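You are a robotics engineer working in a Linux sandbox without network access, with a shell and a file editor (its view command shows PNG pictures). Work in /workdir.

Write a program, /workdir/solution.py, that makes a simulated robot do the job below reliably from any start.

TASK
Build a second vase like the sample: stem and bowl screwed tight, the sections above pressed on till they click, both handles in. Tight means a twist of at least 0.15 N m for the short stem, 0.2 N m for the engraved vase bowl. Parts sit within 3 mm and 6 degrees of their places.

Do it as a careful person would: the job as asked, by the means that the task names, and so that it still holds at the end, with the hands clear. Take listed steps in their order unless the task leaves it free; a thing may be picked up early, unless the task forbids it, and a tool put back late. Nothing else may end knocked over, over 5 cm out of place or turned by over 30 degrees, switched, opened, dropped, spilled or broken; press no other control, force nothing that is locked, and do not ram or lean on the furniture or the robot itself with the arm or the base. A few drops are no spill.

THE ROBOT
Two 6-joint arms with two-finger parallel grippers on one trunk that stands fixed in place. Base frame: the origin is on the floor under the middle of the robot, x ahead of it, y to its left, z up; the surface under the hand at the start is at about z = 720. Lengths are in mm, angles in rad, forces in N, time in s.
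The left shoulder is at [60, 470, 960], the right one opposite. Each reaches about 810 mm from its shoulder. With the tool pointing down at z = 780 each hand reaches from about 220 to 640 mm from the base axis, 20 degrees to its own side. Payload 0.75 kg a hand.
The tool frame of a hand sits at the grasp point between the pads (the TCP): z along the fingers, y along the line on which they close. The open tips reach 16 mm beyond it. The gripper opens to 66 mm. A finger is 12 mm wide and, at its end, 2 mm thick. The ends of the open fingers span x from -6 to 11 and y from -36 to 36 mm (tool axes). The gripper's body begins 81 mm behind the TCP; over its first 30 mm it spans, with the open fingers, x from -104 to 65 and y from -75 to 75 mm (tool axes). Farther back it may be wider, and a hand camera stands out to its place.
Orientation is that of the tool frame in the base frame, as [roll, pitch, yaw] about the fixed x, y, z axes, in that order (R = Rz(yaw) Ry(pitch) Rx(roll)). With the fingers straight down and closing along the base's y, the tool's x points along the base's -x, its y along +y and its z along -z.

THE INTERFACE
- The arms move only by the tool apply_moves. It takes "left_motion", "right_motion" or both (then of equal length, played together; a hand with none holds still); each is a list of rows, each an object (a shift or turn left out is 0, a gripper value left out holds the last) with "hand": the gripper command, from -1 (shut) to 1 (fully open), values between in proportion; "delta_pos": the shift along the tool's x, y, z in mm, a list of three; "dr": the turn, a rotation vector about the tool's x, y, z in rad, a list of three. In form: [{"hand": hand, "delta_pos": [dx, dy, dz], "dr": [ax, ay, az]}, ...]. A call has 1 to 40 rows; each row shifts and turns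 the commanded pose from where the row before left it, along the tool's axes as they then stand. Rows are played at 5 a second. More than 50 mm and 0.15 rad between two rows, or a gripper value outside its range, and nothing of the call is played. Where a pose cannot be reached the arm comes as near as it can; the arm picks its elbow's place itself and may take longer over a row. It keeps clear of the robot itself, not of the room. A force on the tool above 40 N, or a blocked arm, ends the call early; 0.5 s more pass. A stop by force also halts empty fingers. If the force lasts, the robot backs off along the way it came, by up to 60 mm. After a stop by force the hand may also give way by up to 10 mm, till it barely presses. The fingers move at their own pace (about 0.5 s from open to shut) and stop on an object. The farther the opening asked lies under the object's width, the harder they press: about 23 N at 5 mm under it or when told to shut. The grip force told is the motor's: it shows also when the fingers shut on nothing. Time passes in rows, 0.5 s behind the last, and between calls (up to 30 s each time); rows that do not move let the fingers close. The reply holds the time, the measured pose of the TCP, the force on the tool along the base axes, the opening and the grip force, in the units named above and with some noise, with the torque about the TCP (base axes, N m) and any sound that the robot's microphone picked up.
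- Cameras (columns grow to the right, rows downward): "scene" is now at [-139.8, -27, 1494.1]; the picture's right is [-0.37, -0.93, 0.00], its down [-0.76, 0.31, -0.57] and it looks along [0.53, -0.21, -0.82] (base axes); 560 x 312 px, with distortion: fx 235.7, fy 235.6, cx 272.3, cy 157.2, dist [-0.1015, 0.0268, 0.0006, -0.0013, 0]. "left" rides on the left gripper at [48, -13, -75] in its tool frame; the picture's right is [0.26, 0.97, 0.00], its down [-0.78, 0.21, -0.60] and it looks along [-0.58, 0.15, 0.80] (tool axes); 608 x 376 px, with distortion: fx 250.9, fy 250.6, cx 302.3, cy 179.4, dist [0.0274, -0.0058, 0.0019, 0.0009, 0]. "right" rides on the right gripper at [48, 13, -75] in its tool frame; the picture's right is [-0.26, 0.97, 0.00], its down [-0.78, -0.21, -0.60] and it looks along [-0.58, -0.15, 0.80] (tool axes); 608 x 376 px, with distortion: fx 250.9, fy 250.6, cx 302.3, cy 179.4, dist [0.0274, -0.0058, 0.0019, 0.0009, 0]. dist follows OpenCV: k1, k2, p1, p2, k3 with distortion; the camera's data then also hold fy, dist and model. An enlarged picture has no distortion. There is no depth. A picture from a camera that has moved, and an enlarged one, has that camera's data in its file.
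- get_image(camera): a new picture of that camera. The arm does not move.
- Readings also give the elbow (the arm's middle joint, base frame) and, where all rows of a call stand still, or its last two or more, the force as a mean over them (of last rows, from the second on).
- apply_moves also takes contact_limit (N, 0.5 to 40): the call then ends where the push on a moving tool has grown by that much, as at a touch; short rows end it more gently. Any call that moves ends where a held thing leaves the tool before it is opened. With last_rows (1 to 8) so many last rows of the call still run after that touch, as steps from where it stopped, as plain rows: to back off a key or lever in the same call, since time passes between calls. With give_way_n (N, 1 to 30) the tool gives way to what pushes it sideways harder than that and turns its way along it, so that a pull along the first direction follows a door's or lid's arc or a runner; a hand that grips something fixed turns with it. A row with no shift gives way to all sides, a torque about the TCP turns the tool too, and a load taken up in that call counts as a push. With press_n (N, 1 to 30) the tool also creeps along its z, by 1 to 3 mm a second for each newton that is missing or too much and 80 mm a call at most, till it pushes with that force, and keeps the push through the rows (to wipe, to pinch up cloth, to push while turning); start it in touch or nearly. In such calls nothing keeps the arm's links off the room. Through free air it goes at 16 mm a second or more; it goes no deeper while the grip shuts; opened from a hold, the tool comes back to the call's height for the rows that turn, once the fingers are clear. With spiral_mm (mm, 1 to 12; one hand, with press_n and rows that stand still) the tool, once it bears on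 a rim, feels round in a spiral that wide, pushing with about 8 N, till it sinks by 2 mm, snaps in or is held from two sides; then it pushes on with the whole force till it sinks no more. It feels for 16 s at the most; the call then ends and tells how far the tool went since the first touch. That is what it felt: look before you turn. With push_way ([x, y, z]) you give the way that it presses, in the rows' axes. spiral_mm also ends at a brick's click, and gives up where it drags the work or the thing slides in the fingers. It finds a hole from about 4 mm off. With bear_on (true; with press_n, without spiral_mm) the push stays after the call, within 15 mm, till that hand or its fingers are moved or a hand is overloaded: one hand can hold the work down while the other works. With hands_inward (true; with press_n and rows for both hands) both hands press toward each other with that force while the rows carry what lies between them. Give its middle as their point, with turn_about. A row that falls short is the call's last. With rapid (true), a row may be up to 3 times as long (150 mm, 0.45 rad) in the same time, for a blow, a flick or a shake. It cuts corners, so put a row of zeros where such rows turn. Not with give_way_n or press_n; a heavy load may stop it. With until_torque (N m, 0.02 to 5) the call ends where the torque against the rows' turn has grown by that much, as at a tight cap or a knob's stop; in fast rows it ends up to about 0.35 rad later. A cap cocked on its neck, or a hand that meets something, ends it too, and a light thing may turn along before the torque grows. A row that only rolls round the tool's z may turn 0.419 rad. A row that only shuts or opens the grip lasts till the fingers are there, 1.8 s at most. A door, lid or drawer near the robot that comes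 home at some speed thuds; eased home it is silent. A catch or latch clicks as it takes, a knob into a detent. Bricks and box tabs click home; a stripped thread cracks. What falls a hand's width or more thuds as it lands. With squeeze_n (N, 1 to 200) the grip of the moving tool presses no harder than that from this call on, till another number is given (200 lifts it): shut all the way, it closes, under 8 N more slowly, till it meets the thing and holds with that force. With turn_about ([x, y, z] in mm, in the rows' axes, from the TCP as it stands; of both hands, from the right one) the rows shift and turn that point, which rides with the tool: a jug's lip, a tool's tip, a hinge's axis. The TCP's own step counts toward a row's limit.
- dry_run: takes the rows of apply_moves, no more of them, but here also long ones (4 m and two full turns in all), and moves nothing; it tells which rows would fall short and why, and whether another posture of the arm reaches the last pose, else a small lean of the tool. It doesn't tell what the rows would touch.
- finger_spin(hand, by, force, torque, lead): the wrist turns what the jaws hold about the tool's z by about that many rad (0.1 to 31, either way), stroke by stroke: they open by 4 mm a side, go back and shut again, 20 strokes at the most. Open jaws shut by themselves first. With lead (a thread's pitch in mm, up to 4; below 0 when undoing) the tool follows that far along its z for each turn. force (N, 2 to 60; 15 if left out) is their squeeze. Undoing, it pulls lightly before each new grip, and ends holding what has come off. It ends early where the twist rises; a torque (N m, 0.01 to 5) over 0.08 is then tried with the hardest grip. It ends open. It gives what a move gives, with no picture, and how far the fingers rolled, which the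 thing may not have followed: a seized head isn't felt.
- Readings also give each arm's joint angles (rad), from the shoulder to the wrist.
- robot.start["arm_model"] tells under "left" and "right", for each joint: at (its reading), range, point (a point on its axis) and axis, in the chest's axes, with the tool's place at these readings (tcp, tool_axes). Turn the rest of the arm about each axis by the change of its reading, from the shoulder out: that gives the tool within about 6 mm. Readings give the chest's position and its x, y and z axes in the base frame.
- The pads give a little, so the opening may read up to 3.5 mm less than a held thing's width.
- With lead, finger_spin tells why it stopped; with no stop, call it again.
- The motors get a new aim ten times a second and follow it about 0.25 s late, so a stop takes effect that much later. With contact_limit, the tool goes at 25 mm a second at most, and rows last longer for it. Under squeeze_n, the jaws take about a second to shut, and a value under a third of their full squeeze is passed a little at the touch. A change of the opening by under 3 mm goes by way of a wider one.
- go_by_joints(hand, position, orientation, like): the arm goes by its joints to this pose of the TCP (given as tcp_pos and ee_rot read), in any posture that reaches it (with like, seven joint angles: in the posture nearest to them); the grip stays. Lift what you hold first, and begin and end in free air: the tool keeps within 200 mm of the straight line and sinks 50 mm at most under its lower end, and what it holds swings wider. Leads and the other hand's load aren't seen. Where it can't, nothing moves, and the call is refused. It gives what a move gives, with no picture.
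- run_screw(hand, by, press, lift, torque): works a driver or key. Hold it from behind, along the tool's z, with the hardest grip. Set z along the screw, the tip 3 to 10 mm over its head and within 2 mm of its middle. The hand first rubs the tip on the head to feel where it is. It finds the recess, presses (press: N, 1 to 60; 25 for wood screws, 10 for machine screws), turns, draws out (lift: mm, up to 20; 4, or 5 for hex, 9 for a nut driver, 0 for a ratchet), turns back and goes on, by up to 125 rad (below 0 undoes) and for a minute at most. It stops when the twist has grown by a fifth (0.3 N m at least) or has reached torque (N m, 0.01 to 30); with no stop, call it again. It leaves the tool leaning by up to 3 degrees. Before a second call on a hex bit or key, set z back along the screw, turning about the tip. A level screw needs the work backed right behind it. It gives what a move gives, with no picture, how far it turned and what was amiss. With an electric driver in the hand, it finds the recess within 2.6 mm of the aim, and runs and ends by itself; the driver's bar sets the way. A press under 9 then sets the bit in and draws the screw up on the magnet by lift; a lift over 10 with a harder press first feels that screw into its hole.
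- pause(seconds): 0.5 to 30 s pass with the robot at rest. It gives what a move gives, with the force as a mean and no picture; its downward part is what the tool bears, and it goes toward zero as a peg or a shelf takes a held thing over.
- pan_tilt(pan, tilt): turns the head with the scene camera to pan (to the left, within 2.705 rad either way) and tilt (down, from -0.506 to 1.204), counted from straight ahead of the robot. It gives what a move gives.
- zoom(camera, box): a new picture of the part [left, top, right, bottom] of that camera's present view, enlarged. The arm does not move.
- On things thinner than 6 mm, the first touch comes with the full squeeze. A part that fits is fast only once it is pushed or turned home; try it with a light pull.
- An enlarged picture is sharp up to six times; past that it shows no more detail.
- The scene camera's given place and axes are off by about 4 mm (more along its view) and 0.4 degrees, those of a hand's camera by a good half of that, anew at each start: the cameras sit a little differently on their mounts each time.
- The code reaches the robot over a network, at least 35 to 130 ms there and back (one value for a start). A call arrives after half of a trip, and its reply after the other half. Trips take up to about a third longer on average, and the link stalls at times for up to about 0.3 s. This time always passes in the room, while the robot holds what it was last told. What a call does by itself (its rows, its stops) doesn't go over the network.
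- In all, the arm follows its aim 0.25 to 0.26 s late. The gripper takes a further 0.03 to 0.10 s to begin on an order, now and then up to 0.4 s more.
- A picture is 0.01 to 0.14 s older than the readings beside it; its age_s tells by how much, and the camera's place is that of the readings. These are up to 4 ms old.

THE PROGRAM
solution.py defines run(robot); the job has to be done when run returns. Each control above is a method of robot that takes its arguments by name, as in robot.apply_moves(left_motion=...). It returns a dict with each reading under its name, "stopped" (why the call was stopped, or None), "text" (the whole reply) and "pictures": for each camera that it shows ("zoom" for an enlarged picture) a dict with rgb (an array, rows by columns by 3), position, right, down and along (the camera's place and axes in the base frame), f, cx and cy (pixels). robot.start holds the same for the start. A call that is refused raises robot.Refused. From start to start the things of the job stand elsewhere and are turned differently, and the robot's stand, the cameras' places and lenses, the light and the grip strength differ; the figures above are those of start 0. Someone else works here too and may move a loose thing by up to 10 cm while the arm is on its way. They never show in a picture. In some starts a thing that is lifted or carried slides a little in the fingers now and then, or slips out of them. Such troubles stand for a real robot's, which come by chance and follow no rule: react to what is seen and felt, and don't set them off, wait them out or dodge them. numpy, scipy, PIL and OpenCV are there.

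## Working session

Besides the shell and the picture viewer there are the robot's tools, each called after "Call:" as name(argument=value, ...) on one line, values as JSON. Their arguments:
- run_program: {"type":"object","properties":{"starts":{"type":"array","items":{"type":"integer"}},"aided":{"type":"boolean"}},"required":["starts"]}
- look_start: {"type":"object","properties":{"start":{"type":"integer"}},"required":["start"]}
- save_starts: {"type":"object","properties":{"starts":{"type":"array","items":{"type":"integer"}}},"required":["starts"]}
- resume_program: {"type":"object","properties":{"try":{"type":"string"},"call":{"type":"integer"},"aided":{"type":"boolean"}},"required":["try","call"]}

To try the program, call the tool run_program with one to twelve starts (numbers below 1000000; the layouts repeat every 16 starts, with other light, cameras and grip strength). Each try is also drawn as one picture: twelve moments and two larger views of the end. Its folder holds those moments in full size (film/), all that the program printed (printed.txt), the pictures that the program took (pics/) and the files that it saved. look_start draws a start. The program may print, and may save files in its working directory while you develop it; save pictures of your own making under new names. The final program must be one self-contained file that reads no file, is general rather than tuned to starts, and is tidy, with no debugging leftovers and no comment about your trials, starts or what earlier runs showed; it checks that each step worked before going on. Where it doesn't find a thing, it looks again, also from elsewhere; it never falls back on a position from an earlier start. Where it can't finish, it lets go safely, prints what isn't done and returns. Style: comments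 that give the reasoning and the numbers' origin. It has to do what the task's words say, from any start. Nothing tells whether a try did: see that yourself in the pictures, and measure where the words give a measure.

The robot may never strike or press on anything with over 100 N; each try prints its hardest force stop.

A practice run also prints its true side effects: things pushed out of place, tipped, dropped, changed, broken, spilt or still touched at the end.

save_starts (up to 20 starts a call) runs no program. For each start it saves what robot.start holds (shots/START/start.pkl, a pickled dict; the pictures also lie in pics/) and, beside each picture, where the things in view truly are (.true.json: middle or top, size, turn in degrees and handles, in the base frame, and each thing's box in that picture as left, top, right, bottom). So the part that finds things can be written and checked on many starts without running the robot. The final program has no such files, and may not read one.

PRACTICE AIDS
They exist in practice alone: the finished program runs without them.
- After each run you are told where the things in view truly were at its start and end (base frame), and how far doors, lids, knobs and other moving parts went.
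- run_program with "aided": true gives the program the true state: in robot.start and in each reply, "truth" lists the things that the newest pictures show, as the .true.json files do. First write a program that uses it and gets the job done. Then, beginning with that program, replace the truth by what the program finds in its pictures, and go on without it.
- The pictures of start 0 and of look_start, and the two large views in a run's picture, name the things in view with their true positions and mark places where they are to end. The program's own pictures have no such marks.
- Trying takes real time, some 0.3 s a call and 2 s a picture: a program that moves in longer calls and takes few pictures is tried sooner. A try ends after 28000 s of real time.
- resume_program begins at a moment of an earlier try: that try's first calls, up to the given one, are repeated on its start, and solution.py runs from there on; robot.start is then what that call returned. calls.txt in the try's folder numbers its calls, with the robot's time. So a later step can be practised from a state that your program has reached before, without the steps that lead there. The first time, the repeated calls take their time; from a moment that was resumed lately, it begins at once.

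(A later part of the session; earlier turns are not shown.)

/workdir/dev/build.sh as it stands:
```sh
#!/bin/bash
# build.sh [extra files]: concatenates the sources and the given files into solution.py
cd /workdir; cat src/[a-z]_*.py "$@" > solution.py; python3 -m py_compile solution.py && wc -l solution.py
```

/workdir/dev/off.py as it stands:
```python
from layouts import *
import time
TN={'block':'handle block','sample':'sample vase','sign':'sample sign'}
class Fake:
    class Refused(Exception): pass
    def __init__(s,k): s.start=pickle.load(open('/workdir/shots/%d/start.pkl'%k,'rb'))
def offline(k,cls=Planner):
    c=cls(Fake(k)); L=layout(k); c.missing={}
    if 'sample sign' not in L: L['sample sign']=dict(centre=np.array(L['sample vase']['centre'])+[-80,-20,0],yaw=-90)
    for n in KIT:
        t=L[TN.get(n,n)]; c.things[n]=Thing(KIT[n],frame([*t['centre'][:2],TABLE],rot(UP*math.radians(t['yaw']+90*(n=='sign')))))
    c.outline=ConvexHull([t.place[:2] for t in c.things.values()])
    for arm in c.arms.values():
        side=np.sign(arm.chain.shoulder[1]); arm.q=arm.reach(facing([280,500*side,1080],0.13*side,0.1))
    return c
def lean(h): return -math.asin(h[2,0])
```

```bash
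cd /workdir; cat src/h_job.py
```

```text
# ---------------------------------------------------------------- the job

# A thread: its pitch, how far above the seat it catches, the fingertips' height on the part (just over a ledge that
# takes the push) and their gap there, the twist asked, and the push for the last stroke. Only the foot's friction on
# the table holds against the twist, with about 0.016 N m for each newton of push.
Thread = collections.namedtuple('Thread', 'pitch catch tips gap twist push')
THREADS = {'stem': Thread(1.25, 3.9, 23.0, 23.0, 0.15, 19), 'bowl': Thread(1.5, 4.6, 51.2, 52.0, 0.2, 26)}
LUGS_LEVEL = SEATS['shoulder'] + 35     # between the lugs and the handles' bows
STROKE = 5.4        # rad; the wrist rolls 3.05 either way


class Job(Planner):
    """The steps of the job. Each can be begun again after a trouble."""

    def __init__(self, robot):
        super().__init__(robot)
        self.site = None            # where the vase is to be built
        self.block_home = None      # where the handles' block stood, if it had to be moved

    # -- taking things and standing them down

    def holder(self, name):
        return next((arm for arm in self.arms.values() if name in self.things and arm.held is self.things[name]), None)

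    def seize(self, name, grasp, source, place=np.eye(4)):
        """Looks at a thing from just above, and brings the open fingers down round it, or round its piece at a place."""
        arm, thing = grasp.arm, self.things[source]
        if arm.held is not None:
            raise Trouble(f'the {arm.hand} hand is not free')
        poses = approach(name, thing.pose @ place, grasp.tool)
        self.go(arm, poses[2], poses[:2], opening=grasp.grip.opening)
        middle = apply(thing.pose @ place, UP * PARTS[name].height / 2)
        if not self.confirm(source, [self.look(arm.hand, middle, PARTS[name].bound + 14)]):
            raise Trouble(f'the {source} is not where it was')
        grip, over, _ = approach(name, thing.pose @ place, grasp.tool)
        if arm.settle(over, (PAD, 0, TIP), 1.0) > 2.5:
            raise Trouble(f'the hand does not come to rest over the {name}')
        arm.lower(arm.tool[2, 3] - grip[2, 3], 10, steer=0.25, lag=6.5, short=5 if thing.fallen else 2)
        if thing.fallen:        # the fingertips may have met the table
            arm.press(0)

    def take(self, name, grasp):
        self.seize(name, grasp, name)
        self.vacated += self.things[name].posts()
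        grasp.arm.close_on(self.things[name], grasp.grip.gap)
        grasp.arm.rise(18)

    def regard(self, arm):
        """Finds anew how the load sits in the fingers: it may have slid, or swung about the line between the pads."""
        thing, fits = arm.held, [(0.45, arm.held.pose)]     # right fits match by over 0.65, wrong ones by about 0.4
        view = self.look(arm.hand, thing.middle, thing.shape.bound + 14)
        for angle in (0, 0.2, -0.2, 0.4, -0.4, 0.65, -0.65, 0.9, -0.9):
            guess = Thing(thing.pieces, twist(np.r_[0, 0, 0, arm.tool[:3, 1] * angle], apply(arm.tool, [PAD, 0, 10])) @ thing.pose)
            match, motion = track(view, guess.bodies(), guess.middle, 6)
            fits.append((match - 0.05 * abs(angle), motion @ guess.pose))
            if match > 0.65:
                break
        arm.carry(max(fits, key=lambda pair: pair[0])[1])

    def release(self, arm):
        """Takes the load off the joints, opens the fingers and draws them back."""
        arm.press(0)
        arm.let_go(arm.gap + 20)
        arm.back_off()

    def put(self, name, goals):
        """Stands what a hand holds on the table, at the easiest of the goals."""
        arm, thing = self.holder(name), self.things[name]
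        cost, goal = self.best_goal(name, arm, inverse(arm.hold), goals)
        if cost == math.inf:
            raise Trouble(f'there is no place for the {name}')
        T = goal @ inverse(arm.hold)
        self.go(arm, shifted(T, UP * 45), [T])
        self.regard(arm)
        arm.glide(shifted(goal @ inverse(arm.hold), UP * 3), 6)
        arm.touch_down()
        self.release(arm)
        thing.stand(TABLE)

    def move(self, name, goals):
        """Moves a thing to one of the goals. False if neither arm can."""
        if self.holder(name) is None:
            grasp = self.plan(name, self.grasps(name, self.things[name].pose, self.posts(name)), goals)
            if grasp.arm is None:
                return False
            self.take(name, grasp)
        self.put(name, goals)
        return True

    def set_aside(self, name, reserved=()):
        if name == 'block' and self.block_home is None:
            self.block_home = self.things[name].pose
        self.retrieve(name)
        return self.move(name, self.resting_places(name, reserved))

    def make_room(self, name):
        """If no hand gets at a part, sets aside the neighbour that is in the way."""
        if self.holder(name) is not None or self.easiest(name, self.posts(name)) < math.inf:
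            return
        place = self.things[name].place
        loose = [other for other in ORDER[1:] + ['block'] if other in self.things and other != name and not self.things[other].fallen]
        for other in sorted(loose, key=lambda other: norm(self.things[other].place - place))[:3]:
            if self.easiest(name, self.posts(name, other)) < math.inf and self.set_aside(other, [(*place[:2], 75, TABLE + 50)]):
                return
        raise Trouble(f'no hand gets at the {name}')

    def disagreement(self, taker, error, reach):
        """The motion that takes the other hand's idea of a pose to the taker's; `error` is a guess, good to `reach` mm.

        The taker's camera shows the other hand and its load, but hardly how far away they are. That is told by
        where the other camera sees the taker's fingers.
        """
        giver = taker.other
        seen = Thing(giver.held.pieces + [(fingers(giver.gap), inverse(giver.hold))], error @ giver.held.pose)
        ahead = self.look(taker.hand, seen.middle, seen.shape.bound + 14 + reach)
        match, motion = track(ahead, seen.bodies(), seen.middle, reach)
        if match < 0.4:
            raise Trouble(f'the {taker.hand} camera does not show the other hand')
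        back, fits = self.look(giver.hand, apply(inverse(motion @ error), taker.tool[:3, 3]), 50 + reach), []
        for depth in range(-reach, reach + 1, 5):
            guess = shifted(motion @ error, depth * unit(seen.middle - ahead.eye))
            mover, view = Mover(seen.middle, 3, 0.03), copy.copy(back)
            view.pose = guess @ back.pose
            bodies = Thing(seen.pieces, guess @ giver.held.pose).bodies(mover) + [Body(fingers(taker.gap), taker.tool)]
            counts = fit([(ahead, None), (view, mover)], bodies, (3, 2, 1.4, 1))
            fits.append((share(counts) - 0.001 * abs(depth), mover.motion @ guess))
        return max(fits, key=lambda pair: pair[0])[1]

    def hand_over(self, name):
        """Passes a part that one hand holds from the side or the bottom to the other hand, which takes it from its top."""
        giver, grip = self.holder(name), GRIPS[name]
        taker, thing = giver.other, giver.held
        self.regard(giver)
        cost, T, tool = self.meeting(name, giver, giver.hold, giver.gap, *self.onward(name, taker))
        if cost == math.inf:
            raise Trouble(f'the hands cannot meet at the {name}')
        self.park(taker)
        self.go(giver, T)
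        self.regard(giver)
        if not taker.travel(taker.reach(thing.pose @ tool @ frame([0, 0, -75])), self.posts(), opening=grip.opening):
            raise Trouble(f'the {taker.hand} arm finds no way')
        error = np.eye(4)
        for reach, back in ((20, 35), (10, 12), (5, 0)):
            error = self.disagreement(taker, error, reach)
            for _ in range(3):      # friction leaves the hand a millimetre or two off each time
                if norm((error @ thing.pose @ tool @ frame([0, 0, -back]) - taker.tool)[:3, 3]) > 1.5 + back / 6:
                    taker.glide(error @ thing.pose @ tool @ frame([0, 0, -back]), 4)
        thing.pose = error @ thing.pose
        taker.close_on(Thing(thing.pieces, thing.pose), grip.gap)
        self.things[name] = taker.held
        giver.let_go(giver.gap + 20)
        giver.back_off(70)
        self.park(giver)
        self.regard(taker)

    def tip_up(self):
        """Takes the fallen foot by its stud and sets it on its rim, so steeply that it tips onto its base."""
        foot = self.vase
        places = sorted(self.free_places('foot', 25, self.posts('foot')), key=lambda P: norm(P - foot.place))[:60:4]
        if not self.move('foot', [(norm(P - foot.place) / 100 + tilt / 40, T @ resting(foot.shape, tilt, 0))
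                                  for P in places for _, T in all_round(frame(P), 12) for tilt in (42, 53, 62)]):
            raise Trouble('the foot cannot be stood up')
        self.review()

    def retrieve(self, name):
        """If a part has fallen over, stands it up or gets it into a hand from its top."""
        arm = self.holder(name)
        if self.things[name].fallen if arm is None else arm.askew:
            self.make_room(name)
            if name == 'foot':
                return self.tip_up()
            if arm is None:
                self.take(name, self.pickup(name))
            self.hand_over(name)

    def prepare(self):
        """Brings the foot to the building site, and sets aside what the growing vase would hide from the hands."""
        self.retrieve('foot')
        self.site = self.choose_site()
        for name in ORDER[1:]:
            if self.on_site(name, self.site):
                self.make_room(name)
                self.set_aside(name, self.tower(self.site, 'mouth'))
        if norm(self.site - self.vase.place) > 10:
            self.make_room('foot')
            if not self.move('foot', all_round(frame(self.site))):
                raise Trouble('the foot cannot be brought to its place')
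        for count, name in enumerate(ORDER[2:], 2):
            posts, tower = self.posts(*ORDER[:count + 1]), self.tower(self.vase.place, name)
            if self.easiest(name, posts + tower) > self.easiest(name, posts) + 1.5:
                self.set_aside(name, tower)

    def fetch(self, name):
        """Takes a section so that it can be put on the vase; by way of a resting place if it would be awkward."""
        self.retrieve(name)
        arm = self.holder(name)
        if arm is not None:
            if self.best_goal(name, arm, inverse(arm.hold), self.seats(name))[0] < 2 * AWKWARD:
                return
            self.set_aside(name)
        for relay in (True, False):
            self.make_room(name)
            grasp = self.plan(name, self.grasps(name, self.things[name].pose, self.posts(name)), self.seats(name))
            if grasp.cost < AWKWARD or not (relay and self.set_aside(name)):
                break
        if grasp.arm is None:
            raise Trouble(f'no hand can bring the {name}')
        self.take(name, grasp)

    # -- putting parts on the vase

    def observe(self, arm, joint, first=False):
        """Fits the vase and the part at a joint to pictures from the working hand and, from the side, the other one.

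        The part is the hand's load, or else the top section. Both come out as the working hand sees them, so the
        error of its readings drops out. `joint` is a point on the vase. Returns the part's pose.
        """
        vase, P = self.vase, apply(self.vase.pose, joint)
        own, side = self.look(arm.hand, P + 12 * UP, 46), self.look(arm.other.hand, P + 15 * UP, 55)
        axis = apply(vase.pose, UP * joint[2])
        vase.pose = upright(vase.pose, axis)
        load = [] if arm.held is None else arm.held.bodies()
        hand, others = [Body(fingers(arm.gap), arm.tool)] + load, self.scenery('foot')
        side.pose = shifted(side.pose, -drift(side, hand if first else hand + vase.bodies(), hand + vase.bodies() + others, P, 14))
        for view, reach in ((side, 10), (own, 7), (side, 4)) * first:
            vase.pose = shifted(vase.pose, drift(view, vase.bodies(), vase.bodies() + hand + others, P, reach))
        if first and load and load[0].shape is HANDLE:
            vase.spin(self.lug_error([own, side], [Body(body.shape, body.pose, drawn=False) for body in hand]))
        below = Mover(axis, 3 if first or not load else 0.7, (0.008, 0.008, 0.1 if first else 0.02))
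        bodies = vase.bodies(below)
        part = load[0] if load else max(bodies, key=lambda body: body.pose[2, 3])
        part.mover = Mover(apply(arm.tool, [PAD, 0, 10]), 2, 0.04) if load else Mover(part.pose[:3, 3], 3, (0.01, 0.01, 0.1))
        scene = bodies + hand + others
        counts = fit([(own, None), (side, Mover(P, 3, 0.008))], scene, (3.5, 2.5, 1.5, 1, 0.7, 0.5))
        if min(share(counts[:len(bodies)]), share(counts[scene.index(part)])) < 0.5:
            raise Trouble('the pictures do not show the vase and its part where they should be')
        vase.pose = below.motion @ vase.pose
        if load:
            arm.carry(part.mover.motion @ part.pose)
        return part.mover.motion @ part.pose

    def come_over(self, arm, T, then, joint):
        """Takes the hand to the pose T near the vase, and the other one to where it sees a joint and is not in the way."""
        self.go(arm, T, then)
        if not self.watch(arm.other, apply(self.vase.pose, joint) + 15 * UP, arm.reach([T, *then])):
            raise Trouble(f'the {arm.other.hand} camera gets no view of the vase')

    def bias(self, arm):
        """How far beside a hole to aim. A leaning hand that is held up gives way toward its fingertips, so it aims short."""
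        return (min(self.whim, 0.35) * self.random.normal(size=3) - 0.6 * arm.tool[:3, 2]) * [1, 1, 0]

    def insert(self, arm, goal, depth, rest, outward=0.0):
        """Lowers the hand's load to `rest` mm over its goal (a pose on the vase). It engages from `depth` mm up.

        outward: from how far beside the vase the load comes.
        """
        joint = goal[:3, 3] + UP * depth / 2

        def over(height, out=0.0):      # a handle leans outward as far as its socket lets it, away from the mouth
            return self.vase.pose @ goal @ frame([out, 0, height], rot([0, 0.03 * bool(outward), 0])) @ inverse(arm.hold)

        def error():
            return apply(inverse(self.vase.pose @ goal), arm.held.place)

        self.come_over(arm, over(depth + 22, outward), [over(depth + 12), over(0)], joint)
        self.regard(arm)
        arm.glide(over(depth + 12, 0.4 * outward), 6)
        self.observe(arm, joint, first=True)
        goal = shifted(goal, self.bias(arm) @ self.vase.pose[:3, :3])
        within = 0.45 if outward else 0.7       # a peg has 0.45 mm of play a side; chamfers lead a section in from 1.2 mm
        for _ in range(5):
            arm.settle(over(depth + 2.2), arm.hold[:3, 3], 0.8 * within)
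            self.observe(arm, joint)
            if norm(error()[:2]) < within and error()[2] > depth + 0.3:
< truncated lines 277-327 >
...   towards = heading(P - arm.chain.shoulder)
            if name == 'mouth':     # the pads go between the petals; on their crests they slide off
                turn += wrap(towards - turn - heading(pose[:3, 0]) - math.pi / 8, math.pi / 4)
            return facing(P, towards, 0, turn) @ frame([-PAD, 0, -TIP])

        first = norm(arm.tool[:3, 3] - over(10)[:3, 3]) > 15
        if first:
            arm.let_go(gap + 20)
            self.come_over(arm, over(30), [over(0, roll * part) for part in (1, 0.5, 0, -0.5, -1)], joint)
            arm.glide(over(16))
        else:
            arm.roll(roll - rotvec(over(0, 0)[:3, :3].T @ arm.tool[:3, :3])[2])
        pose = self.observe(arm, joint, first)
        arm.settle(over(7), (PAD, 0, TIP), 0.8)
        arm.lower(arm.tool[2, 3] - over(0)[2, 3], 8)
        height = apply(inverse(self.vase.pose), pose[:3, 3])[2] - SEATS[name]
        self.vase.pose = shifted(self.vase.pose, pose[:3, 3] - apply(self.vase.pose, joint + UP * height))
        arm.close_on(self.vase, gap, squeeze)
        return height

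    def leave_top(self, level):
        """Lets go of the vase, which stands on the table at a level, and lifts the fingers off the top section's grip."""
        self.left.press(0)
        self.left.let_go(self.left.gap + 20)
        self.vase.stand(level)
        self.left.rise(10)

    def screw(self, name):
        """Screws a section down, stroke by stroke, till the wrist feels the twist that the task asks."""
        arm, thread, idle = self.left, THREADS[name], []
        for stroke in range(9):
            height = self.grip_top(name, thread.tips, thread.gap, -STROKE / 2)
            level, last, twists = self.vase.place[2], stroke >= 3, []        # both threads run for just over three turns
            # The wrist's own friction and the running thread show in the reading too.
            wanted = 1.15 * thread.twist + np.clip(np.median(idle or [0.1]), 0.06, 0.14)
            arm.press(thread.push + 3 * min(stroke - 3, 3) if last else 12, 4)
            count = 6 if last else 3
            while len(twists) < count and not (len(twists) > 1 and last and min(twists[-2:]) > wanted - 0.02
                                               and np.mean(twists[-2:]) > wanted):
                arm.orbit(STROKE / count, thread.pitch * STROKE / count / (2 * math.pi))
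                twists.append(arm.torque[2])
            idle += twists * (not last)
            tight = last and np.mean(twists[-2:]) > wanted
            self.leave_top(level)
            height = np.clip(height, 0, thread.catch) - thread.pitch * STROKE / (2 * math.pi)
            self.piece(name)[2, 3] = SEATS[name] + (0 if tight else max(height, 0))
            if tight and height < 1.0:
                return arm.rise(30)
        raise Trouble(f'the {name} does not get tight')

    def lug_error(self, views, others=()):
        """How far the vase is turned from where it is thought to be, by its lugs and handles in some views."""
        vase, fits = self.vase, []
        for angle in np.arange(-15, 16) * 0.2:
            mover = Mover(apply(vase.pose, UP * LUGS_LEVEL), 2, (0.01, 0.01, 0.1))
            bodies = [Body(shape, vase.pose @ frame(R=rot(UP * angle)) @ place, mover, shape.fold in (1, 2)) for shape, place in vase.pieces]
            points, found = fit([(view, None) for view in views], [*bodies, *others], (3, 1.5, 1))[:len(bodies)].sum(0)
            fits.append((found - 0.55 * points - 3 * abs(angle), angle + mover.x[5]))     # a wrong outline finds edges at 4 points in 10
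        return max(fits)[1]

    def lug_view(self):
        """A picture of the vase's lugs and handles from the right camera."""
        P, bodies = apply(self.vase.pose, UP * LUGS_LEVEL), self.vase.bodies()
        if not self.watch(self.right, P, self.left.q):
            raise Trouble('the right camera gets no view of the vase')
        view = self.look('right', P, 70)
        view.pose = shifted(view.pose, -drift(view, bodies, bodies, P, 12))
        return view

    def turn_vase(self, angle):
        """Turns the vase by its mouth; clockwise, so that the foot's friction tightens the threads.

        The grip is light, so that the mouth can tilt in it: a firm one may lever a click joint open.
        """
        arm, grip = self.left, GRIPS['mouth']
        self.grip_top('mouth', grip.height - grip.depth, grip.gap, -angle / 2, squeeze=7)
        level, self.heard = self.vase.place[2], ''
        arm.orbit(angle)
        if 'pop' in self.heard:     # the top has turned alone: its petals are set right, and it is clicked home again
            arm.orbit(-wrap(self.lug_error([self.lug_view()]), math.pi / 4))
            arm.close_on(self.vase, grip.gap)
            self.click(arm)
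        self.leave_top(level)
        arm.rise(20)

    def free_socket(self, arm):
        """The free socket that needs the least clockwise turn of the vase to face an arm, and that turn."""
        choices = []
        for socket in self.empty('foot'):
            angle = heading((self.vase.pose @ socket)[:3, 0]) - heading(arm.chain.shoulder - self.vase.place)
            choices.append((socket, (angle + 0.4) % (2 * math.pi) - 0.4))
        return min(choices, key=lambda choice: choice[1])

    def add_handle(self, count):
        """Stands a handle in a free socket, which is first turned toward the arm that will bring it."""
        if sum(shape is HANDLE for shape, _ in self.vase.pieces) >= count:
            return
        if self.holder('handle') is None:
            if 'handle' in self.things:
                self.make_room('handle')
            grasp = self.pickup('handle') if 'handle' in self.things else None
            for _ in range(4):
                self.vase.spin(self.lug_error([self.lug_view()]))
                socket, angle = self.free_socket(self.right if grasp is None else grasp.arm.other)
                if angle < 0.35:
                    break
                self.turn_vase(min(angle, STROKE - 1))
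            else:
                raise Trouble('the vase does not turn')
            if grasp is None:
                self.fetch_handle([(0.0, self.vase.pose @ socket)])
            else:
                self.take('handle', grasp)
        self.retrieve('handle')
        arm = self.holder('handle')
        socket = self.free_socket(arm)[0]
        self.insert(arm, socket, PEG, 0.3, outward=45)
        self.attach(arm, 'handle', socket, 2.0)

    def fetch_handle(self, goals):
        """Takes the handle that is easiest to get at from the block, which is moved first if the hand has no room."""
        for may_move in (True, False):
            block, choices = self.things['block'], []
            for piece in block.pieces[1:] if self.holder('block') is None else []:
                rest = Thing([other for other in block.pieces if other is not piece], block.pose)
                grasps = self.grasps('handle', block.pose @ piece[1], self.posts('block') + rest.posts())
                choices.append((self.plan('handle', grasps, goals), piece))
            grasp, piece = min(choices, key=lambda choice: choice[0].cost, default=(NO_GRASP, None))
            if grasp.arm is not None:
                return self.draw_handle(grasp, piece)
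            if not (may_move and self.set_aside('block')):
                break
        raise Trouble('the hand gets at no handle')

    def draw_handle(self, grasp, piece):
        """Draws a handle out of the block, and checks that the light block does not hang on its peg.

        A peg that leans toward the block's near end locks in its hole under the block's weight. One that leans
        toward the block's middle frees itself as the near end lifts, so the hand leans it that way.
        """
        arm, block, side = grasp.arm, self.things['block'], np.sign(piece[1][0, 3])

        def leaning(angle):
            return piece[1] @ frame(R=rot([side * angle, 0, 0]))

        self.seize('handle', grasp, 'block', leaning(0.04))
        arm.close_on(Thing([(HANDLE, np.eye(4))], block.pose @ leaning(0.04)), grasp.grip.gap)
        pieces = block.pieces
        block.pieces, self.things['handle'] = [other for other in pieces if other is not piece], arm.held
        for angle in (0.09, 0.13, 0.04):
            arm.rise(PEG + 9, 3)
            view, others = self.look(arm.hand, block.middle, BLOCK.bound + 14), self.scenery('block') + arm.held.bodies(drawn=False)
            stays, hangs = (pin_down([view], Thing(block.pieces, shifted(block.pose, UP * height)), others) for height in (0, PEG + 9))
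            if stays > max(hangs, 0.15):
                return
            # Set down again with more lean, the block stands on its far edge, 78 mm from the peg.
            arm.glide(shifted(block.pose @ leaning(angle) @ inverse(arm.hold), UP * 78 * max(angle - 0.07, 0)), 3)
        self.release(arm)
        block.pieces = pieces
        del self.things['handle']
        raise Trouble('the block comes up with the handle')

    def return_block(self):
        home = self.block_home
        if home is not None:
            goals = [(math.hypot(x, y) / 5, shifted(home, [x, y, 0])) for x in range(-16, 17, 8) for y in range(-16, 17, 8)]
            if not self.move('block', goals):
                raise Trouble('the block cannot be put back')
            self.block_home = None

    def inspect(self):
        """With the hands clear, checks from the head that the vase shows in its place with both handles."""
        for count in (1, 2):        # puts in again what an earlier look has found missing
            self.add_handle(count)
        self.return_block()
        for arm in self.arms.values():
            self.park(arm)
        vase = self.vase
        view = self.look('scene', vase.place + UP * 145, 150)
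        if not self.confirm('foot', [view]):
            raise Trouble('the vase is not where it was built')
        vase.spin(self.lug_error([view]))
        bodies = vase.bodies(Mover(vase.place, 1, 0.005))
        counts = fit([(view, None)], bodies, (2, 1.2))
        for k in range(len(ORDER), len(bodies)):
            if counts[k, 0] > 20 and share(counts[k]) < 0.45:
                self.missing['handle'] = [(vase.pieces.pop(k)[0], np.eye(4))]
                raise Trouble('a handle is not in its socket')

    # -- troubles

    def withdraw(self, arm):
        """Lifts a load off what it is at. A handle at the vase would meet the mouth, so it goes outward once its peg is free."""
        out = (arm.held.place - self.vase.place) * [1, 1, 0] if 'foot' in self.things else None
        if arm.held.shape is HANDLE and out is not None and norm(out) < 65:
            arm.rise(max(TABLE + SEATS['shoulder'] + LUG[2] + 8 - arm.held.place[2], 1))
            arm.retreat((75 - norm(out)) * unit(out))
        else:
            arm.rise(22)

    def disengage(self):
        """Frees the hands from what they were at. Loads that do not stand on the table stay in the fingers."""
        for arm in sorted(self.arms.values(), key=lambda arm: arm.held is not None):
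            thing = arm.held
            standing = thing is not None and not arm.askew and thing.place[2] < TABLE + 6
            if standing or thing is None and arm.shut:
                arm.let_go(arm.gap + 20)
            if standing:
                thing.stand(TABLE)
            with contextlib.suppress(Trouble):
                if arm.held is None and arm.clearance(arm.q, self.posts()) < 20:
                    arm.back_off()
                elif arm.held is not None and arm.room(arm.q, self.posts()) < 10:
                    self.withdraw(arm)

    def recover(self, keep, afresh):
        """Frees the hands and looks at the whole table again, unless the step can go on with one of the loads `keep`.

        afresh: whether that load is put down too and found anew, since it may not sit in the fingers as it is thought to.
        """
        self.disengage()
        load = next((name for name in self.things if self.holder(name) is not None), None)
        if load in keep and not afresh:
            return
        if load is not None:
            self.lay_down(load)
        self.review()

    def persist(self, step, *arguments):
        """Does a step; after a trouble it looks again and tries anew, each time a little differently."""
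        searches = 0
        for attempt in range(10):
            self.whim = 0.25 * np.clip(attempt - 1, 0, 5)
            try:
                if attempt:
                    self.recover((*arguments, 'handle'), afresh=attempt % 4 == 0)
                return step(*arguments)
            except (Trouble, self.robot.Refused) as trouble:
                print(f'Trouble: {trouble}')
            searches = 0 if self.complete else searches + 1
            if searches > 3:
                break
        raise Trouble('it fails again and again')

    def lay_down(self, name):
        """Puts a load on a free spot of the table, as nearly upright as the hand can. How it ends up remains to be seen."""
        arm, thing, goals = self.holder(name), self.things[name], []
        for P in sorted(self.free_places(name, 25, self.posts(name)), key=lambda P: norm(P - thing.place))[:120:4]:
            for lean, turn in itertools.product((0, 0.3, 0.6), (0, 1.5, -1.5)):
                tool = facing(P, heading(P - arm.chain.shoulder) + turn, lean)
                R = (tool @ arm.hold)[:3, :3]
                goals.append((norm(P - thing.place) / 100 + 3 * norm(swing(R[:, 2], UP)) * (not arm.askew),
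                              frame(P - R[:, 2] * [1, 1, 0] * thing.shape.height / 2 - UP * thing.shape.lowest(R), R)))
        self.put(name, goals)
        self.miss(thing)

    def give_up(self):
        """Puts down what the hands still hold and takes them out of the way."""
        for action, *arguments in [(self.disengage,), *((self.lay_down, name) for name in self.things if self.holder(name)),
                                   *((self.park, arm) for arm in self.arms.values())]:
            with contextlib.suppress(Trouble, self.robot.Refused):
                action(*arguments)

    def steps(self):
        steps = [('find the kit', self.survey), ('prepare the site', self.prepare)]
        for name in ORDER[1:]:
            steps += [(f'put on the {name}', self.add, name)] + [(f'screw the {name} tight', self.screw, name)] * (name in THREADS)
        return steps + [('put in the first handle', self.add_handle, 1), ('put in the second handle', self.add_handle, 2),
                        ('put the block back', self.return_block), ('check the vase', self.inspect)]


def run(robot):
    job = Job(robot)
    steps = job.steps()
    for k, (_, *step) in enumerate(steps):
        try:
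            job.persist(*step)
        except Trouble:
            job.give_up()
            print('Not done: ' + '; '.join(what for what, *_ in steps[k:]))
            return
    print('The vase is built.')
```

```bash
cd /workdir; export OMP_NUM_THREADS=1 OPENBLAS_NUM_THREADS=1; dev/build.sh dev/wrap.py; cd dev; (timeout 280 python3 dry.py 0 1 2 3 4 5 6 7 > /tmp/dryA.txt 2>&1 &) ; timeout 280 python3 dry.py 8 9 10 11 12 13 14 15 > /tmp/dryB.txt 2>&1; sleep 5; cut -c1-260 /tmp/dryA.txt | tail -40; cut -c1-260 /tmp/dryB.txt | tail -40
```

```text
2837 solution.py
0 foot:l0.30/1.0 >[393 116] bea (^73/65) (w240,0.44) stem:r0.60/2.0 (w240,0.44) (w270,0.44) bowl:r0.60/1.6 (w240,0.44) band:l-0.20/1.0 (^150/140) mou >[569 220] shoulder:l0.45/1.5 (^163/156) collar:r0.72/3.6 >[376   3] col nec knop:r0.72/2.1 mou (^278/272) han
1 foot:l0.60/2.0 (^59/45) >[390 116] nec >[490 216] bead:r0.60/4.8 >[375 -67] bead:l0.30/1.0 (^73/65) (w240,0.44) ste (w240,0.44) (w270,0.44) bowl:r0.60/1.8 (^99/94) (w240,0.44) band:l-0.00/0.9 (^150/140) sho (^163/156) col nec knop:r0.72/2.3 mouth:l0.72/2.5 (
2 ban >[481 124] foot:l0.30/1.0 (^70/45) >[352  91] bead:r0.30/1.1 (^99/65) (w270,0.44) ste (w240,0.44) (w270,0.44) bowl:r0.30/1.2 (^99/94) (w270,0.44) (w270,0.44) ban (^150/140) sho (^163/156) collar:l0.30/2.3 nec kno mou (^278/272) handle:r0.55/1.1 turn3.1 h
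3 bea >[440 192] foot:l-0.00/0.0 (^58/45) >[299  86] bea (^73/65) (w270,0.44) ste bowl:r0.15/1.1 (^117/94) (w270,0.44) (w270,0.44) ban (^150/140) sho (^163/156) col nec kno mou (^278/272) handle:r0.45/1.8 turn3.1 handle:r0.45/1.8 | 17s cpu, 374 calls 2929 rows
4 foot:r0.45/1.0 (^74/45) >[375 104] nec >[463 228] bead:r0.45/1.4 (^73/65) (w240,0.56) stem:l0.30/0.9 (w240,0.44) (w270,0.44) bowl:r0.45/1.4 (^99/94) (w240,0.44) ban (^150/140) shoulder:l0.45/1.5 (^163/156) col nec knop:r0.60/1.9 mou (^278/272) handle:r0.55/0
5 foot:l-0.00/0.0 (^65/45) >[311  62] bead:r0.15/0.6 (^121/65) (w270,0.44) ste (w270,0.44) bow (^99/94) ban (^150/140) sho (^163/156) col nec kno mou (^278/272) handle:r0.55/0.6 turn3.1 handle:r0.45/3.0 | 22s cpu, 363 calls 2996 rows
6 mou >[293 232] foot:r0.30/0.7 (^75/45) >[281 104] bead:r-0.20/1.2 (^82/65) (w240,0.56) ste (w270,0.44) bowl:r0.30/0.9 (^99/94) (w270,0.44) (w270,0.44) band:r0.30/1.1 (^150/140) (w240,0.44) sho (^163/156) col nec knop:r0.60/1.8 mou (^278/272) handle:r0.55/0.8
7 foot:l-0.00/0.0 >[357  86] knop:l-0.00/1.6 >[353 213] bea (^73/65) (w240,0.56) ste (w240,0.44) (w270,0.44) bow (^99/94) (w270,0.44) ban (^150/140) sho (^163/156) col nec kno mou (^278/272) handle:r0.55/1.4 turn3.1 handle:r0.55/1.4 | 20s cpu, 379 calls 3047 r
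8 foot:l-0.00/0.0 >[352 110] kno >[478 141] bead:l0.30/1.1 (^73/65) (w270,0.44) ste (w240,0.44) (w270,0.44) bow (^99/94) (w270,0.44) ban (^150/140) sho (^163/156) col nec kno mou (^278/272) handle:r0.55/0.6 turn3.1 handle:r0.55/0.8 | 16s cpu, 378 calls 2957 ro
9 ste >[361 245] col >[495 139] foot:l0.45/1.4 >[368 120] kno >[543 199] bea (^73/65) (w270,0.44) ste bowl:r0.72/3.6 >[460  68] bow (^99/94) ban (^150/140) sho (^163/156) col nec kno mou (^278/272) handle:r0.55/0.6 turn3.1 handle:r0.55/0.7 | 18s cpu, 417 calls
10 foot:l-0.00/0.0 >[389 110] col >[365 249] bead:l-0.40/1.5 (^73/65) (w240,0.44) ste (w240,0.44) (w270,0.44) bow (^99/94) (w240,0.44) ban (^150/140) sho (^163/156) col neck:l-0.20/1.0 kno mou (^278/272) handle:r0.55/0.9 turn3.1 handle:r0.55/1.4 | 21s cpu, 381
11 ban (^80/45) >[492 343] foot:l0.15/0.3 (^62/45) >[339 106] bead:r0.15/1.5 >[433  -5] bead:l0.30/1.0 (^73/65) (w270,0.44) ste (w270,0.44) bow (^99/94) (w240,0.44) (w270,0.44) ban (^150/140) sho (^163/156) col nec knop:r0.60/1.9 mou (^278/272) block:r-0.00/2.
12 foot:l-0.00/0.0 >[330  88] bea (^73/65) (w270,0.44) ste bow (^99/94) ban (^150/140) sho (^163/156) col nec kno mou (^278/272) handle:r0.55/1.3 turn3.1 handle:r0.45/2.0 | 21s cpu, 360 calls 2730 rows
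13 ban >[425 161] foot:r0.15/0.3 >[317  68] bea (^73/65) (w240,0.44) stem:r0.15/0.3 (w240,0.44) (w270,0.44) bowl:r0.15/0.5 (^99/94) (w270,0.44) (w270,0.44) ban (^150/140) sho (^163/156) col nec kno mou (^278/272) handle:r0.55/0.8 turn3.1 handle:r0.55/0.9 | 22s
14 foot:l0.30/1.6 (^109/45) >[305  94] shoulder:l-0.20/1.6 (^71/45) >[473 258] bead:l-0.40/2.0 (^73/65) (w300,0.44) ste bow (^99/94) ban (^150/140) sho (^163/156) col nec knop:r-0.40/3.1 >[281 -19] kno mou (^278/272) handle:r0.55/0.8 turn3.1 handle:r0.45/3.0 |
15 nec >[329 220] foot:l-0.00/0.0 >[281  48] bead:r-0.00/0.0 (^73/65) (w270,0.44) ste (w270,0.44) bowl:r-0.00/0.3 (^99/94) (w270,0.44) (w270,0.44) ban (^150/140) sho (^163/156) collar:l-0.40/1.4 nec kno mou (^278/272) handle:r0.55/1.0 turn3.1 handle:r0.55/1.4 
```

```bash
cd /workdir; sed -n 275,330p src/h_job.py; cat dev/wrap.py; cat dev/replay.py
```

```text
            self.observe(arm, joint)
            if norm(error()[:2]) < within and error()[2] > depth + 0.3:
                self.heard = ''
                return arm.lower(error()[2] - rest, 2.5)
        raise Trouble('the part does not come to rest over its place')

    def attach(self, arm, name, goal, highest):
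        """Checks that the load has come down on its goal, and leaves it there as a piece of the vase."""
        try:
            self.observe(arm, goal[:3, 3])
        except Trouble:
            if 'snap' not in self.heard:
                raise
        found = inverse(self.vase.pose @ goal) @ arm.held.pose
        if found[2, 3] > highest or norm(swing(found[:3, 2], UP)) > 0.1:
            raise Trouble(f'the {name} stands {found[2, 3]:.1f} mm over its seat')
        turn = heading(found[:3, 0]) * (name != 'handle')
        self.vase.pieces.append((self.things.pop(name).shape, goal @ frame(UP * found[2, 3] * (name in THREADS), rot(UP * turn))))
        self.release(arm)

    def click(self, arm):
        """Presses the load down harder and harder. Sections snap in at 9 to 12 N; one step more closes the joint."""
        for force in range(6, 24, 3):
            clicked = 'snap' in self.heard
            arm.press(force)
            if clicked:
                return

    def add(self, name):
        """Puts a section on the vase: the bead lies loose, threads are set on their first turn, the rest is clicked home."""
        if self.piece(name) is not None:
            return
        if name == 'bead' and self.holder(name) is None and norm(self.site - self.vase.place) > 25:
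            self.prepare()      # someone has moved the foot
        self.fetch(name)
        arm = self.holder(name)
        goal = inverse(self.vase.pose) @ self.best_goal(name, arm, inverse(arm.hold), self.seats(name))[1]
        depth = max(place[2, 3] + shape.height for shape, place in self.vase.pieces) - SEATS[name]
        if name == 'bead' or name in THREADS:
            rest = THREADS[name].catch if name in THREADS else 0.0
            self.insert(arm, goal, depth, rest - 0.5)
            return self.attach(arm, name, goal, rest + 1.5)
        self.insert(arm, goal, depth, 1.5)
        self.click(arm)
        self.attach(arm, name, goal, 2.0 if 'snap' in self.heard else 0.4)

    def grip_top(self, name, tips, gap, roll, squeeze=FULL):
        """Grips the top section from above with the left hand, the wrist rolled to an angle. Returns its height over its seat."""
        arm, joint, pose = self.left, UP * SEATS[name], self.vase.pose @ self.piece(name)

        def over(height, turn=roll):
            P = apply(pose, UP * (tips + height))
            towards = heading(P - arm.chain.shoulder)
            if name == 'mouth':     # the pads go between the petals; on their crests they slide off
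                turn += wrap(towards - turn - heading(pose[:3, 0]) - math.pi / 8, math.pi / 4)
            return facing(P, towards, 0, turn) @ frame([-PAD, 0, -TIP])


# ================================================================ development wrapper
import pickle, io, base64, zlib, sys, time, traceback
np.set_printoptions(precision=2, suppress=True, linewidth=200)
NAMES={'vase foot':'foot','black foot bead':'bead','short stem':'stem','engraved vase bowl':'bowl','copper band':'band','lugged shoulder':'shoulder','copper collar':'collar','black neck':'neck','round knop':'knop','fluted mouth':'mouth','handle block':'block','sample vase':'sample','sample sign':'sign'}
STD = ('time_s', 'left_', 'right_', 'chest', 'head pan')
LOG, STATE, OUT, CUR = [], None, '.', [None]
class REPLIES:
    def append(x):
        if OUT == '.':
            with open('replay.stream', 'ab') as f: pickle.dump(x, f)
def log(*a):
    j = CUR[0]; LOG.append('%4d %4.0f ' % (j.ncalls, j.now) + ' '.join(str(x) for x in a))
def extra(r): return ' | '.join(l for l in r['text'].split('\n') if not l.startswith(STD) and 'joints allow' not in l)
def _registry(robot):
    reg = {'robot': robot}
    reg.update({'class ' + k: v for k, v in globals().items() if isinstance(v, type) and v.__module__ == Arm.__module__})
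    reg.update({'shape ' + k: v for k, v in SHAPES.items()})
    reg.update({'const ' + k: v for k, v in globals().items() if isinstance(v, Shape)})
    return reg
def freeze(job):
    ids = {id(v): k for k, v in _registry(job.robot).items()}
    class P(pickle.Pickler):
        def persistent_id(s, o):
            if isinstance(o, np.ndarray) and o.size > 100000: return 'blank %s' % ' '.join(map(str, o.shape))
            return ids.get(id(o))
    f = io.BytesIO(); P(f).dump(job)
    return base64.b64encode(zlib.compress(f.getvalue())).decode()
def thaw(robot, state):
    reg = _registry(robot)
    class U(pickle.Unpickler):
        def persistent_load(s, k): return np.zeros([int(x) for x in k.split()[1:]], np.float32) if k.startswith('blank') else reg[k]
    job = U(io.BytesIO(zlib.decompress(base64.b64decode(state)))).load()
    if not hasattr(job, 'outline'):
        job.outline = ConvexHull([p[:2] for p in job.vacated] + [t.place[:2] for t in job.things.values()]) if job.step else None
    job.__dict__.setdefault('last_seen', None); job.__dict__.setdefault('ruled_out', [])
    for a in job.arms.values(): a.__dict__.setdefault('shut', False); a.__dict__.setdefault('force', np.zeros(3))
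    return job
def overlay(view, bodies, text):
    im = np.ascontiguousarray(np.clip(view.rgb, 0, 255).astype(np.uint8)[:, :, ::-1])
    for b in bodies:
        if b.drawn:
            o = Outline(view, b, bodies, 7)
            for p, k in zip(o.uv, o.rim): cv2.circle(im, tuple(int(x) for x in p * 16), 14, (0, 255, 0) if k else (255, 0, 255), -1, cv2.LINE_AA, 4)
    if view.pose[2, 1] > 0: im = np.ascontiguousarray(im[::-1, ::-1])
    cv2.putText(im, text, (3, 14), 0, 0.5, (0, 255, 255), 1)
    return im
_fit = fit
def fit(views, bodies, reaches):
    counts = _fit(views, bodies, reaches); who = sys._getframe(1).f_code.co_name; j = CUR[0]
    if who in ('pin_down', 'track'): who = sys._getframe(2).f_code.co_name
    if j is not None and who not in ('candidates', 'lug_error'):
        j.counts = counts; j.fitted = (views, bodies)
        if OUT != '.':
            for view, _ in views[:2]:
                name = '%04d_%s' % (getattr(view, 'index', 0), who)
                cv2.imwrite('%s/%s.jpg' % (OUT, name), overlay(view, bodies, name + ' %.2f' % share(counts)))
    return counts
_pin_down = pin_down
def pin_down(view, thing, others):
    match = _pin_down(view, thing, others); len(view) > 1 and CUR[0] and CUR[0].__dict__.setdefault('joint', []).append((match, thing.pose[2, 2])); CUR[0] and setattr(CUR[0], 'match', match)
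    if sys._getframe(2).f_code.co_name == 'draw_handle': log('      block match %.2f' % match, 'z %.0f' % (thing.place[2] - TABLE))
    return match
_track = track
def track(view, bodies, P, reach):
    match, motion = _track(view, bodies, P, reach)
    if sys._getframe(1).f_code.co_name == 'disagreement': log('      track %.2f' % match, apply(motion, P) - P, np.degrees(rotvec(motion[:3, :3])).round(1))
    return match, motion
class DArm(Arm):
    def take(s, reply):
        Arm.take(s, reply); s.force = np.array(reply[s.hand + '_wrist_force'])
    def settle(s, T, point=(0, 0, 0), within=0.6):
        n = s.cell.ncalls; r = Arm.settle(s, T, point, within); e = apply(T, point) - apply(s.tool, point)
        log('      settle', s.cell.ncalls - n, 'calls', e, np.degrees(difference(T, s.tool)[3:]).round(1), 'elbow %.2f' % s.q[2]); return r
    def lower(s, by, stride, **k):
        T = s.tool
        try: Arm.lower(s, by, stride, **k)
        finally: log('      lower %.1f' % by, s.tool[:3, 3] - T[:3, 3] + UP * by, 'F', s.force)
    def stir(s, force):
        z = s.tool[:3, 3]; Arm.stir(s, force); log('      stir', force, s.tool[:3, 3] - z, 'F', s.force)
    def close_on(s, thing, width, squeeze=FULL):
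        try: Arm.close_on(s, thing, width, squeeze)
        finally: log('      close gap', s.gap, 'of', width, 'hold', s.hold[:3, 3] if s.held else None)
    def skim(s, goal, posts):
        path = Arm.skim(s, goal, posts)
        if path is None: log('      skim none')
        else:
            z = (s.tool_at(path) @ s.hold)[:, 2, 3] - TABLE; log('      skim', len(path), 'load height %.0f max %.0f end %.0f' % (z[0], z.max(), z[-1]))
        return path
    def press(s, force, rows=2):
        z = s.tool[:3, 3]; Arm.press(s, force, rows)
        if force: log('      press', force, s.tool[:3, 3] - z, 'F', s.force)
    def orbit(s, angle, sink=0.):
        z = s.tool[:3, 3]; Arm.orbit(s, angle, sink); log('      orbit %.1f' % angle, s.tool[:3, 3] - z, 'F', s.force, 'tz', s.torque[2], 'gap', s.gap)
    def touch_down(s):
        z = s.tool[:3, 3]; Arm.touch_down(s); log('      touch', s.tool[:3, 3] - z, 'F', s.force)
    def learn(s):
        Arm.learn(s); res = [difference(seen, s.tool_at(q) @ s.mount) for q, seen, _ in s.sightings]
        log('   learn', s.hand, len(res), 'offs', np.degrees(s.offsets).round(1), 'base', s.base.round(1), 'res', np.array([norm(r[:3]) for r in res]).round(1))
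class DJob(Job):
    def __init__(s, robot):
        s.ncalls, s.now, s.true, s.step = 0, 0., {}, 0; CUR[0] = s; s.note(robot.start.get('truth'))
        Job.__init__(s, robot)
        for arm in s.arms.values(): arm.__class__ = DArm
    def __getstate__(s): return {k: v for k, v in s.__dict__.items() if k not in ('fitted',)}
    def note(s, truth):
        for t in truth or []: s.true[NAMES.get(t['name'], t['name'])] = t
    def call(s, name, **kw):
        s.ncalls += 1
        try: r = Job.call(s, name, **kw)
        except s.robot.Refused as e:
            REPLIES.append((s.ncalls, name, str(e))); log('#', name, 'REFUSED', e); raise
        s.note(r.get('truth')); s.now = r.get('time_s', s.now)
        if OUT == '.':
            REPLIES.append((s.ncalls, name, {**r, 'pictures': {k: {**p, 'rgb': cv2.imencode('.png', np.asarray(p['rgb']), [cv2.IMWRITE_PNG_COMPRESSION, 1])[1]} for k, p in r.get('pictures', {}).items() if name in ('zoom', 'get_image')}}))
        if 'left_tcp_pos' in r and extra(r): log('#', name, extra(r)[:300])
        return r
    def look(s, camera, at=None, span=30.):
        v = Job.look(s, camera, at, span); v.index = s.ncalls
        return v
    def err(s, name):
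        t = s.true.get(name)
        return (s.things[name].place[:2] - t['centre'][:2]).round(1) if t and name in s.things else ''
    def confirm(s, name, views):
        P = s.things[name].place; ok = Job.confirm(s, name, views)
        log('   confirm', name, ok, 'match %.2f' % s.match, 'moved', (s.things[name].place - P).round(1) if ok else '', 'err', s.err(name)); return ok
    def seek_on_top(s, views):
        before = set(s.missing); Job.seek_on_top(s, views); log('   on top', before - set(s.missing), 'match %.2f' % getattr(s, 'match', 0))
    def disagreement(s, taker, error, reach):
        e = Job.disagreement(s, taker, error, reach); P = taker.other.held.middle
        log('      disagree', apply(e, P) - P, np.degrees(rotvec(e[:3, :3])).round(1), 'change', apply(e, P) - apply(error, P), 'last %.2f' % share(s.counts), s.counts[-1]); return e
    def seek(s, views, near=None):
        before = set(s.missing); s.joint = []; Job.seek(s, views, near)
        if s.joint: log('   joint', len(views), 'views', ' '.join('%.2f@%.0f' % (m, math.degrees(math.acos(min(c, 1)))) for m, c in sorted(s.joint)[::-1][:7]))
        if before: log('   seek found', [(n, s.things[n].middle.round().tolist(), 'tilt %.0f' % math.degrees(math.acos(min(s.things[n].pose[2, 2], 1)))) if len(before) < 5 else n for n in before - set(s.missing)], 'missing', list(s.missing))
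    def examine(s, name):
        log('  examine', name, {k: v for k, v in s.true.get(name, {}).items() if k in ('centre', 'tilt', 'yaw')}); Job.examine(s, name)
    def lug_error(s, *a):
        e = Job.lug_error(s, *a); log('   lug error %.2f' % e); return e
    def meeting(s, name, giver, *a):
        r = Job.meeting(s, name, giver, *a)
        if giver.held is not None: log('   meeting cost %.1f' % r[0], r[1] is not None and r[1][:3, 3], r[1] is not None and r[1][:3, 2])
        return r
    def hand_over(s, name):
        log('  hand_over', name, 'from', s.holder(name).hand); Job.hand_over(s, name)
    def survey(s):
        Job.survey(s); log('   errors', ' '.join('%s %s' % (n, s.err(n)) for n in s.things), 'head', difference(s.head_error @ s.lenses['scene'].pose, s.lenses['scene'].pose)[:3])
    def choose_site(s):
        site = Job.choose_site(s); log('   site', site, 'from', s.vase.place); return site
    def seize(s, name, grasp, *a):
        log('  take', name, grasp.arm.hand, 'lean %.2f cost %.1f' % (-math.asin(grasp.tool[2, 0]), grasp.cost)); Job.seize(s, name, grasp, *a)
    def put(s, name, goals):
        Job.put(s, name, goals); log('  put', name, s.things[name].place)
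    def regard(s, arm):
        H = arm.hold; Job.regard(s, arm); d = difference(arm.hold, H); log('      regard %.2f' % share(s.counts), d[:3], np.degrees(d[3:]).round(1))
    def watch(s, arm, P, busy):
        q = arm.q; ok = Job.watch(s, arm, P, busy); eye = apply(arm.tool, arm.mount[:3, 3])
        log('   watch', arm.hand, ok, 'moved' if norm(q - arm.q) > 0.02 else 'stays', 'far %.0f slope %.2f' % (norm(eye - P), unit(eye - P)[2])); return ok
    def observe(s, arm, joint, first=False):
        V, H, n = s.vase.pose, arm.hold, len(s.vase.pieces); pose = None
        try: pose = Job.observe(s, arm, joint, first)
        finally:
            c = s.counts; side = s.fitted[0][-1][0]; d = (side.pose @ inverse(arm.other.tool @ arm.other.mount)); P = apply(V, joint)
            txt = 'vase %d:%.2f' % (c[:n, 0].sum(), share(c[:n])) + ' top %d:%.2f' % (c[n - 1, 0], share(c[n - 1])) + ' fing %.2f' % share(c[n])
            if arm.held is not None: txt += ' part %d:%.2f slid %s' % (c[n + 1, 0], share(c[n + 1]), (arm.hold - H)[:3, 3].round(1))
            txt += ' vase %s cam %s' % ((apply(s.vase.pose, joint) - P).round(1), (apply(d, P) - P).round(1))
            if pose is not None:
                rel = inverse(s.vase.pose) @ pose; lat = s.vase.pose[:3, :3] @ ((rel[:3, 3] - joint) * [1, 1, 0])
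                txt += ' rel %s z %.1f tilt %.1f' % (lat[:2], rel[2, 3], math.degrees(norm(swing(rel[:3, 2], UP))))
            log('    observe', 'first' * first, txt)
        return pose
    def recover(s, *a, **k):
        log(' RECOVER')
        try: Job.recover(s, *a, **k)
        finally:
            for n in s.missing: log('   truth of missing', n, {k: v for k, v in s.true.get(n, {}).items() if k != 'box'})
    def persist(s, step, *args):
        def logged(*a):
            try: return step(*a)
            except (Trouble, s.robot.Refused) as t:
                log(' TROUBLE', t, ' < '.join(f.name for f in traceback.extract_tb(t.__traceback__)[::-1][:6])); print(s.ncalls, step.__name__, args, end=' '); raise
        Job.persist(s, logged, *args)
def run(robot):
    t0 = time.time(); job = CUR[0] = DJob(robot) if STATE is None else thaw(robot, STATE); states = {}
    start = {k: v for k, v in robot.start.items()}
    try:
        steps = job.steps()
        for k in range(job.step, min(len(steps), LAST)):
            job.step = k; states[k] = (job.ncalls, freeze(job)); log('STEP', k, steps[k][0], 'real %.0f' % (time.time() - t0))
            try: job.persist(*steps[k][1:])
            except Trouble:
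                job.give_up(); print('Not done: ' + '; '.join(what for what, *_ in steps[k:])); return
        job.step = k + 1; states[k + 1] = (job.ncalls, freeze(job))
        print('The vase is built.' if LAST >= len(steps) else 'stopped')
    except Exception:
        print(traceback.format_exc()[-900:])
    finally:
        log('END real %.0f cpu %.0f' % (time.time() - t0, time.process_time())); print(LOG[-1])
        open(OUT + '/log.txt', 'w').write('\n'.join(LOG) + '\n')
        if OUT == '.': pickle.dump(dict(start=start, states=states), open('replay.pkl', 'wb'))
LAST = 99
# replay.py RUN FIRST [LAST] [own]: replays steps offline against the recorded replies; overlays go to /tmp/ov
import sys,glob,pickle,os,shutil
os.environ['OMP_NUM_THREADS']=os.environ['OPENBLAS_NUM_THREADS']='1'
folder=glob.glob('/workdir/runs/%s'%(sys.argv[1].rstrip('/') if 'start' in sys.argv[1] else sys.argv[1]+'*'))[0]
src=open(folder+'/solution.py').read() if 'own' in sys.argv else ''.join(open(f).read() for f in sorted(glob.glob('/workdir/src/[a-z]_*.py'))+['/workdir/dev/wrap.py'])
open('/tmp/_replay%s.py' % os.environ.get('OV','')[-1:] + '','w').write(src); exec(compile(src,'/tmp/_replay%s.py' % os.environ.get('OV','')[-1:] + '','exec'))
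D=pickle.load(open(folder+'/replay.pkl','rb'))
if 'replies' not in D:
    D['replies']=[]
    with open(folder+'/replay.stream','rb') as f:
        while f.peek(1): D['replies'].append(pickle.load(f))
class Diverged(BaseException): pass
class Fake:
    class Refused(Exception): pass
    def __init__(s,n): s.start=D['start']; s.queue=[r for r in D['replies'] if r[0]>n]
    def __getattr__(s,name):
        def f(**kw):
            if not s.queue or s.queue[0][1]!=name: raise Diverged(name,s.queue[0][:2] if s.queue else None)
            _,_,r=s.queue.pop(0)
            if isinstance(r,str): raise s.Refused(r)
            return {**r,'pictures':{k:{**p,'rgb':cv2.imdecode(p['rgb'],1)} for k,p in r['pictures'].items()}}
        return f
def go():
    global STATE,LAST,OUT
    first=int(sys.argv[2]); n,STATE=D['states'][first]; LAST=int(sys.argv[3]) if len(sys.argv)>3 and sys.argv[3].isdigit() else first+1
    OUT=os.environ.get('OV','/tmp/ov'); shutil.rmtree(OUT,ignore_errors=True); os.makedirs(OUT)
    try: run(Fake(n))
    except Diverged as e: print('diverged',e)
if __name__=='__main__': go()
```

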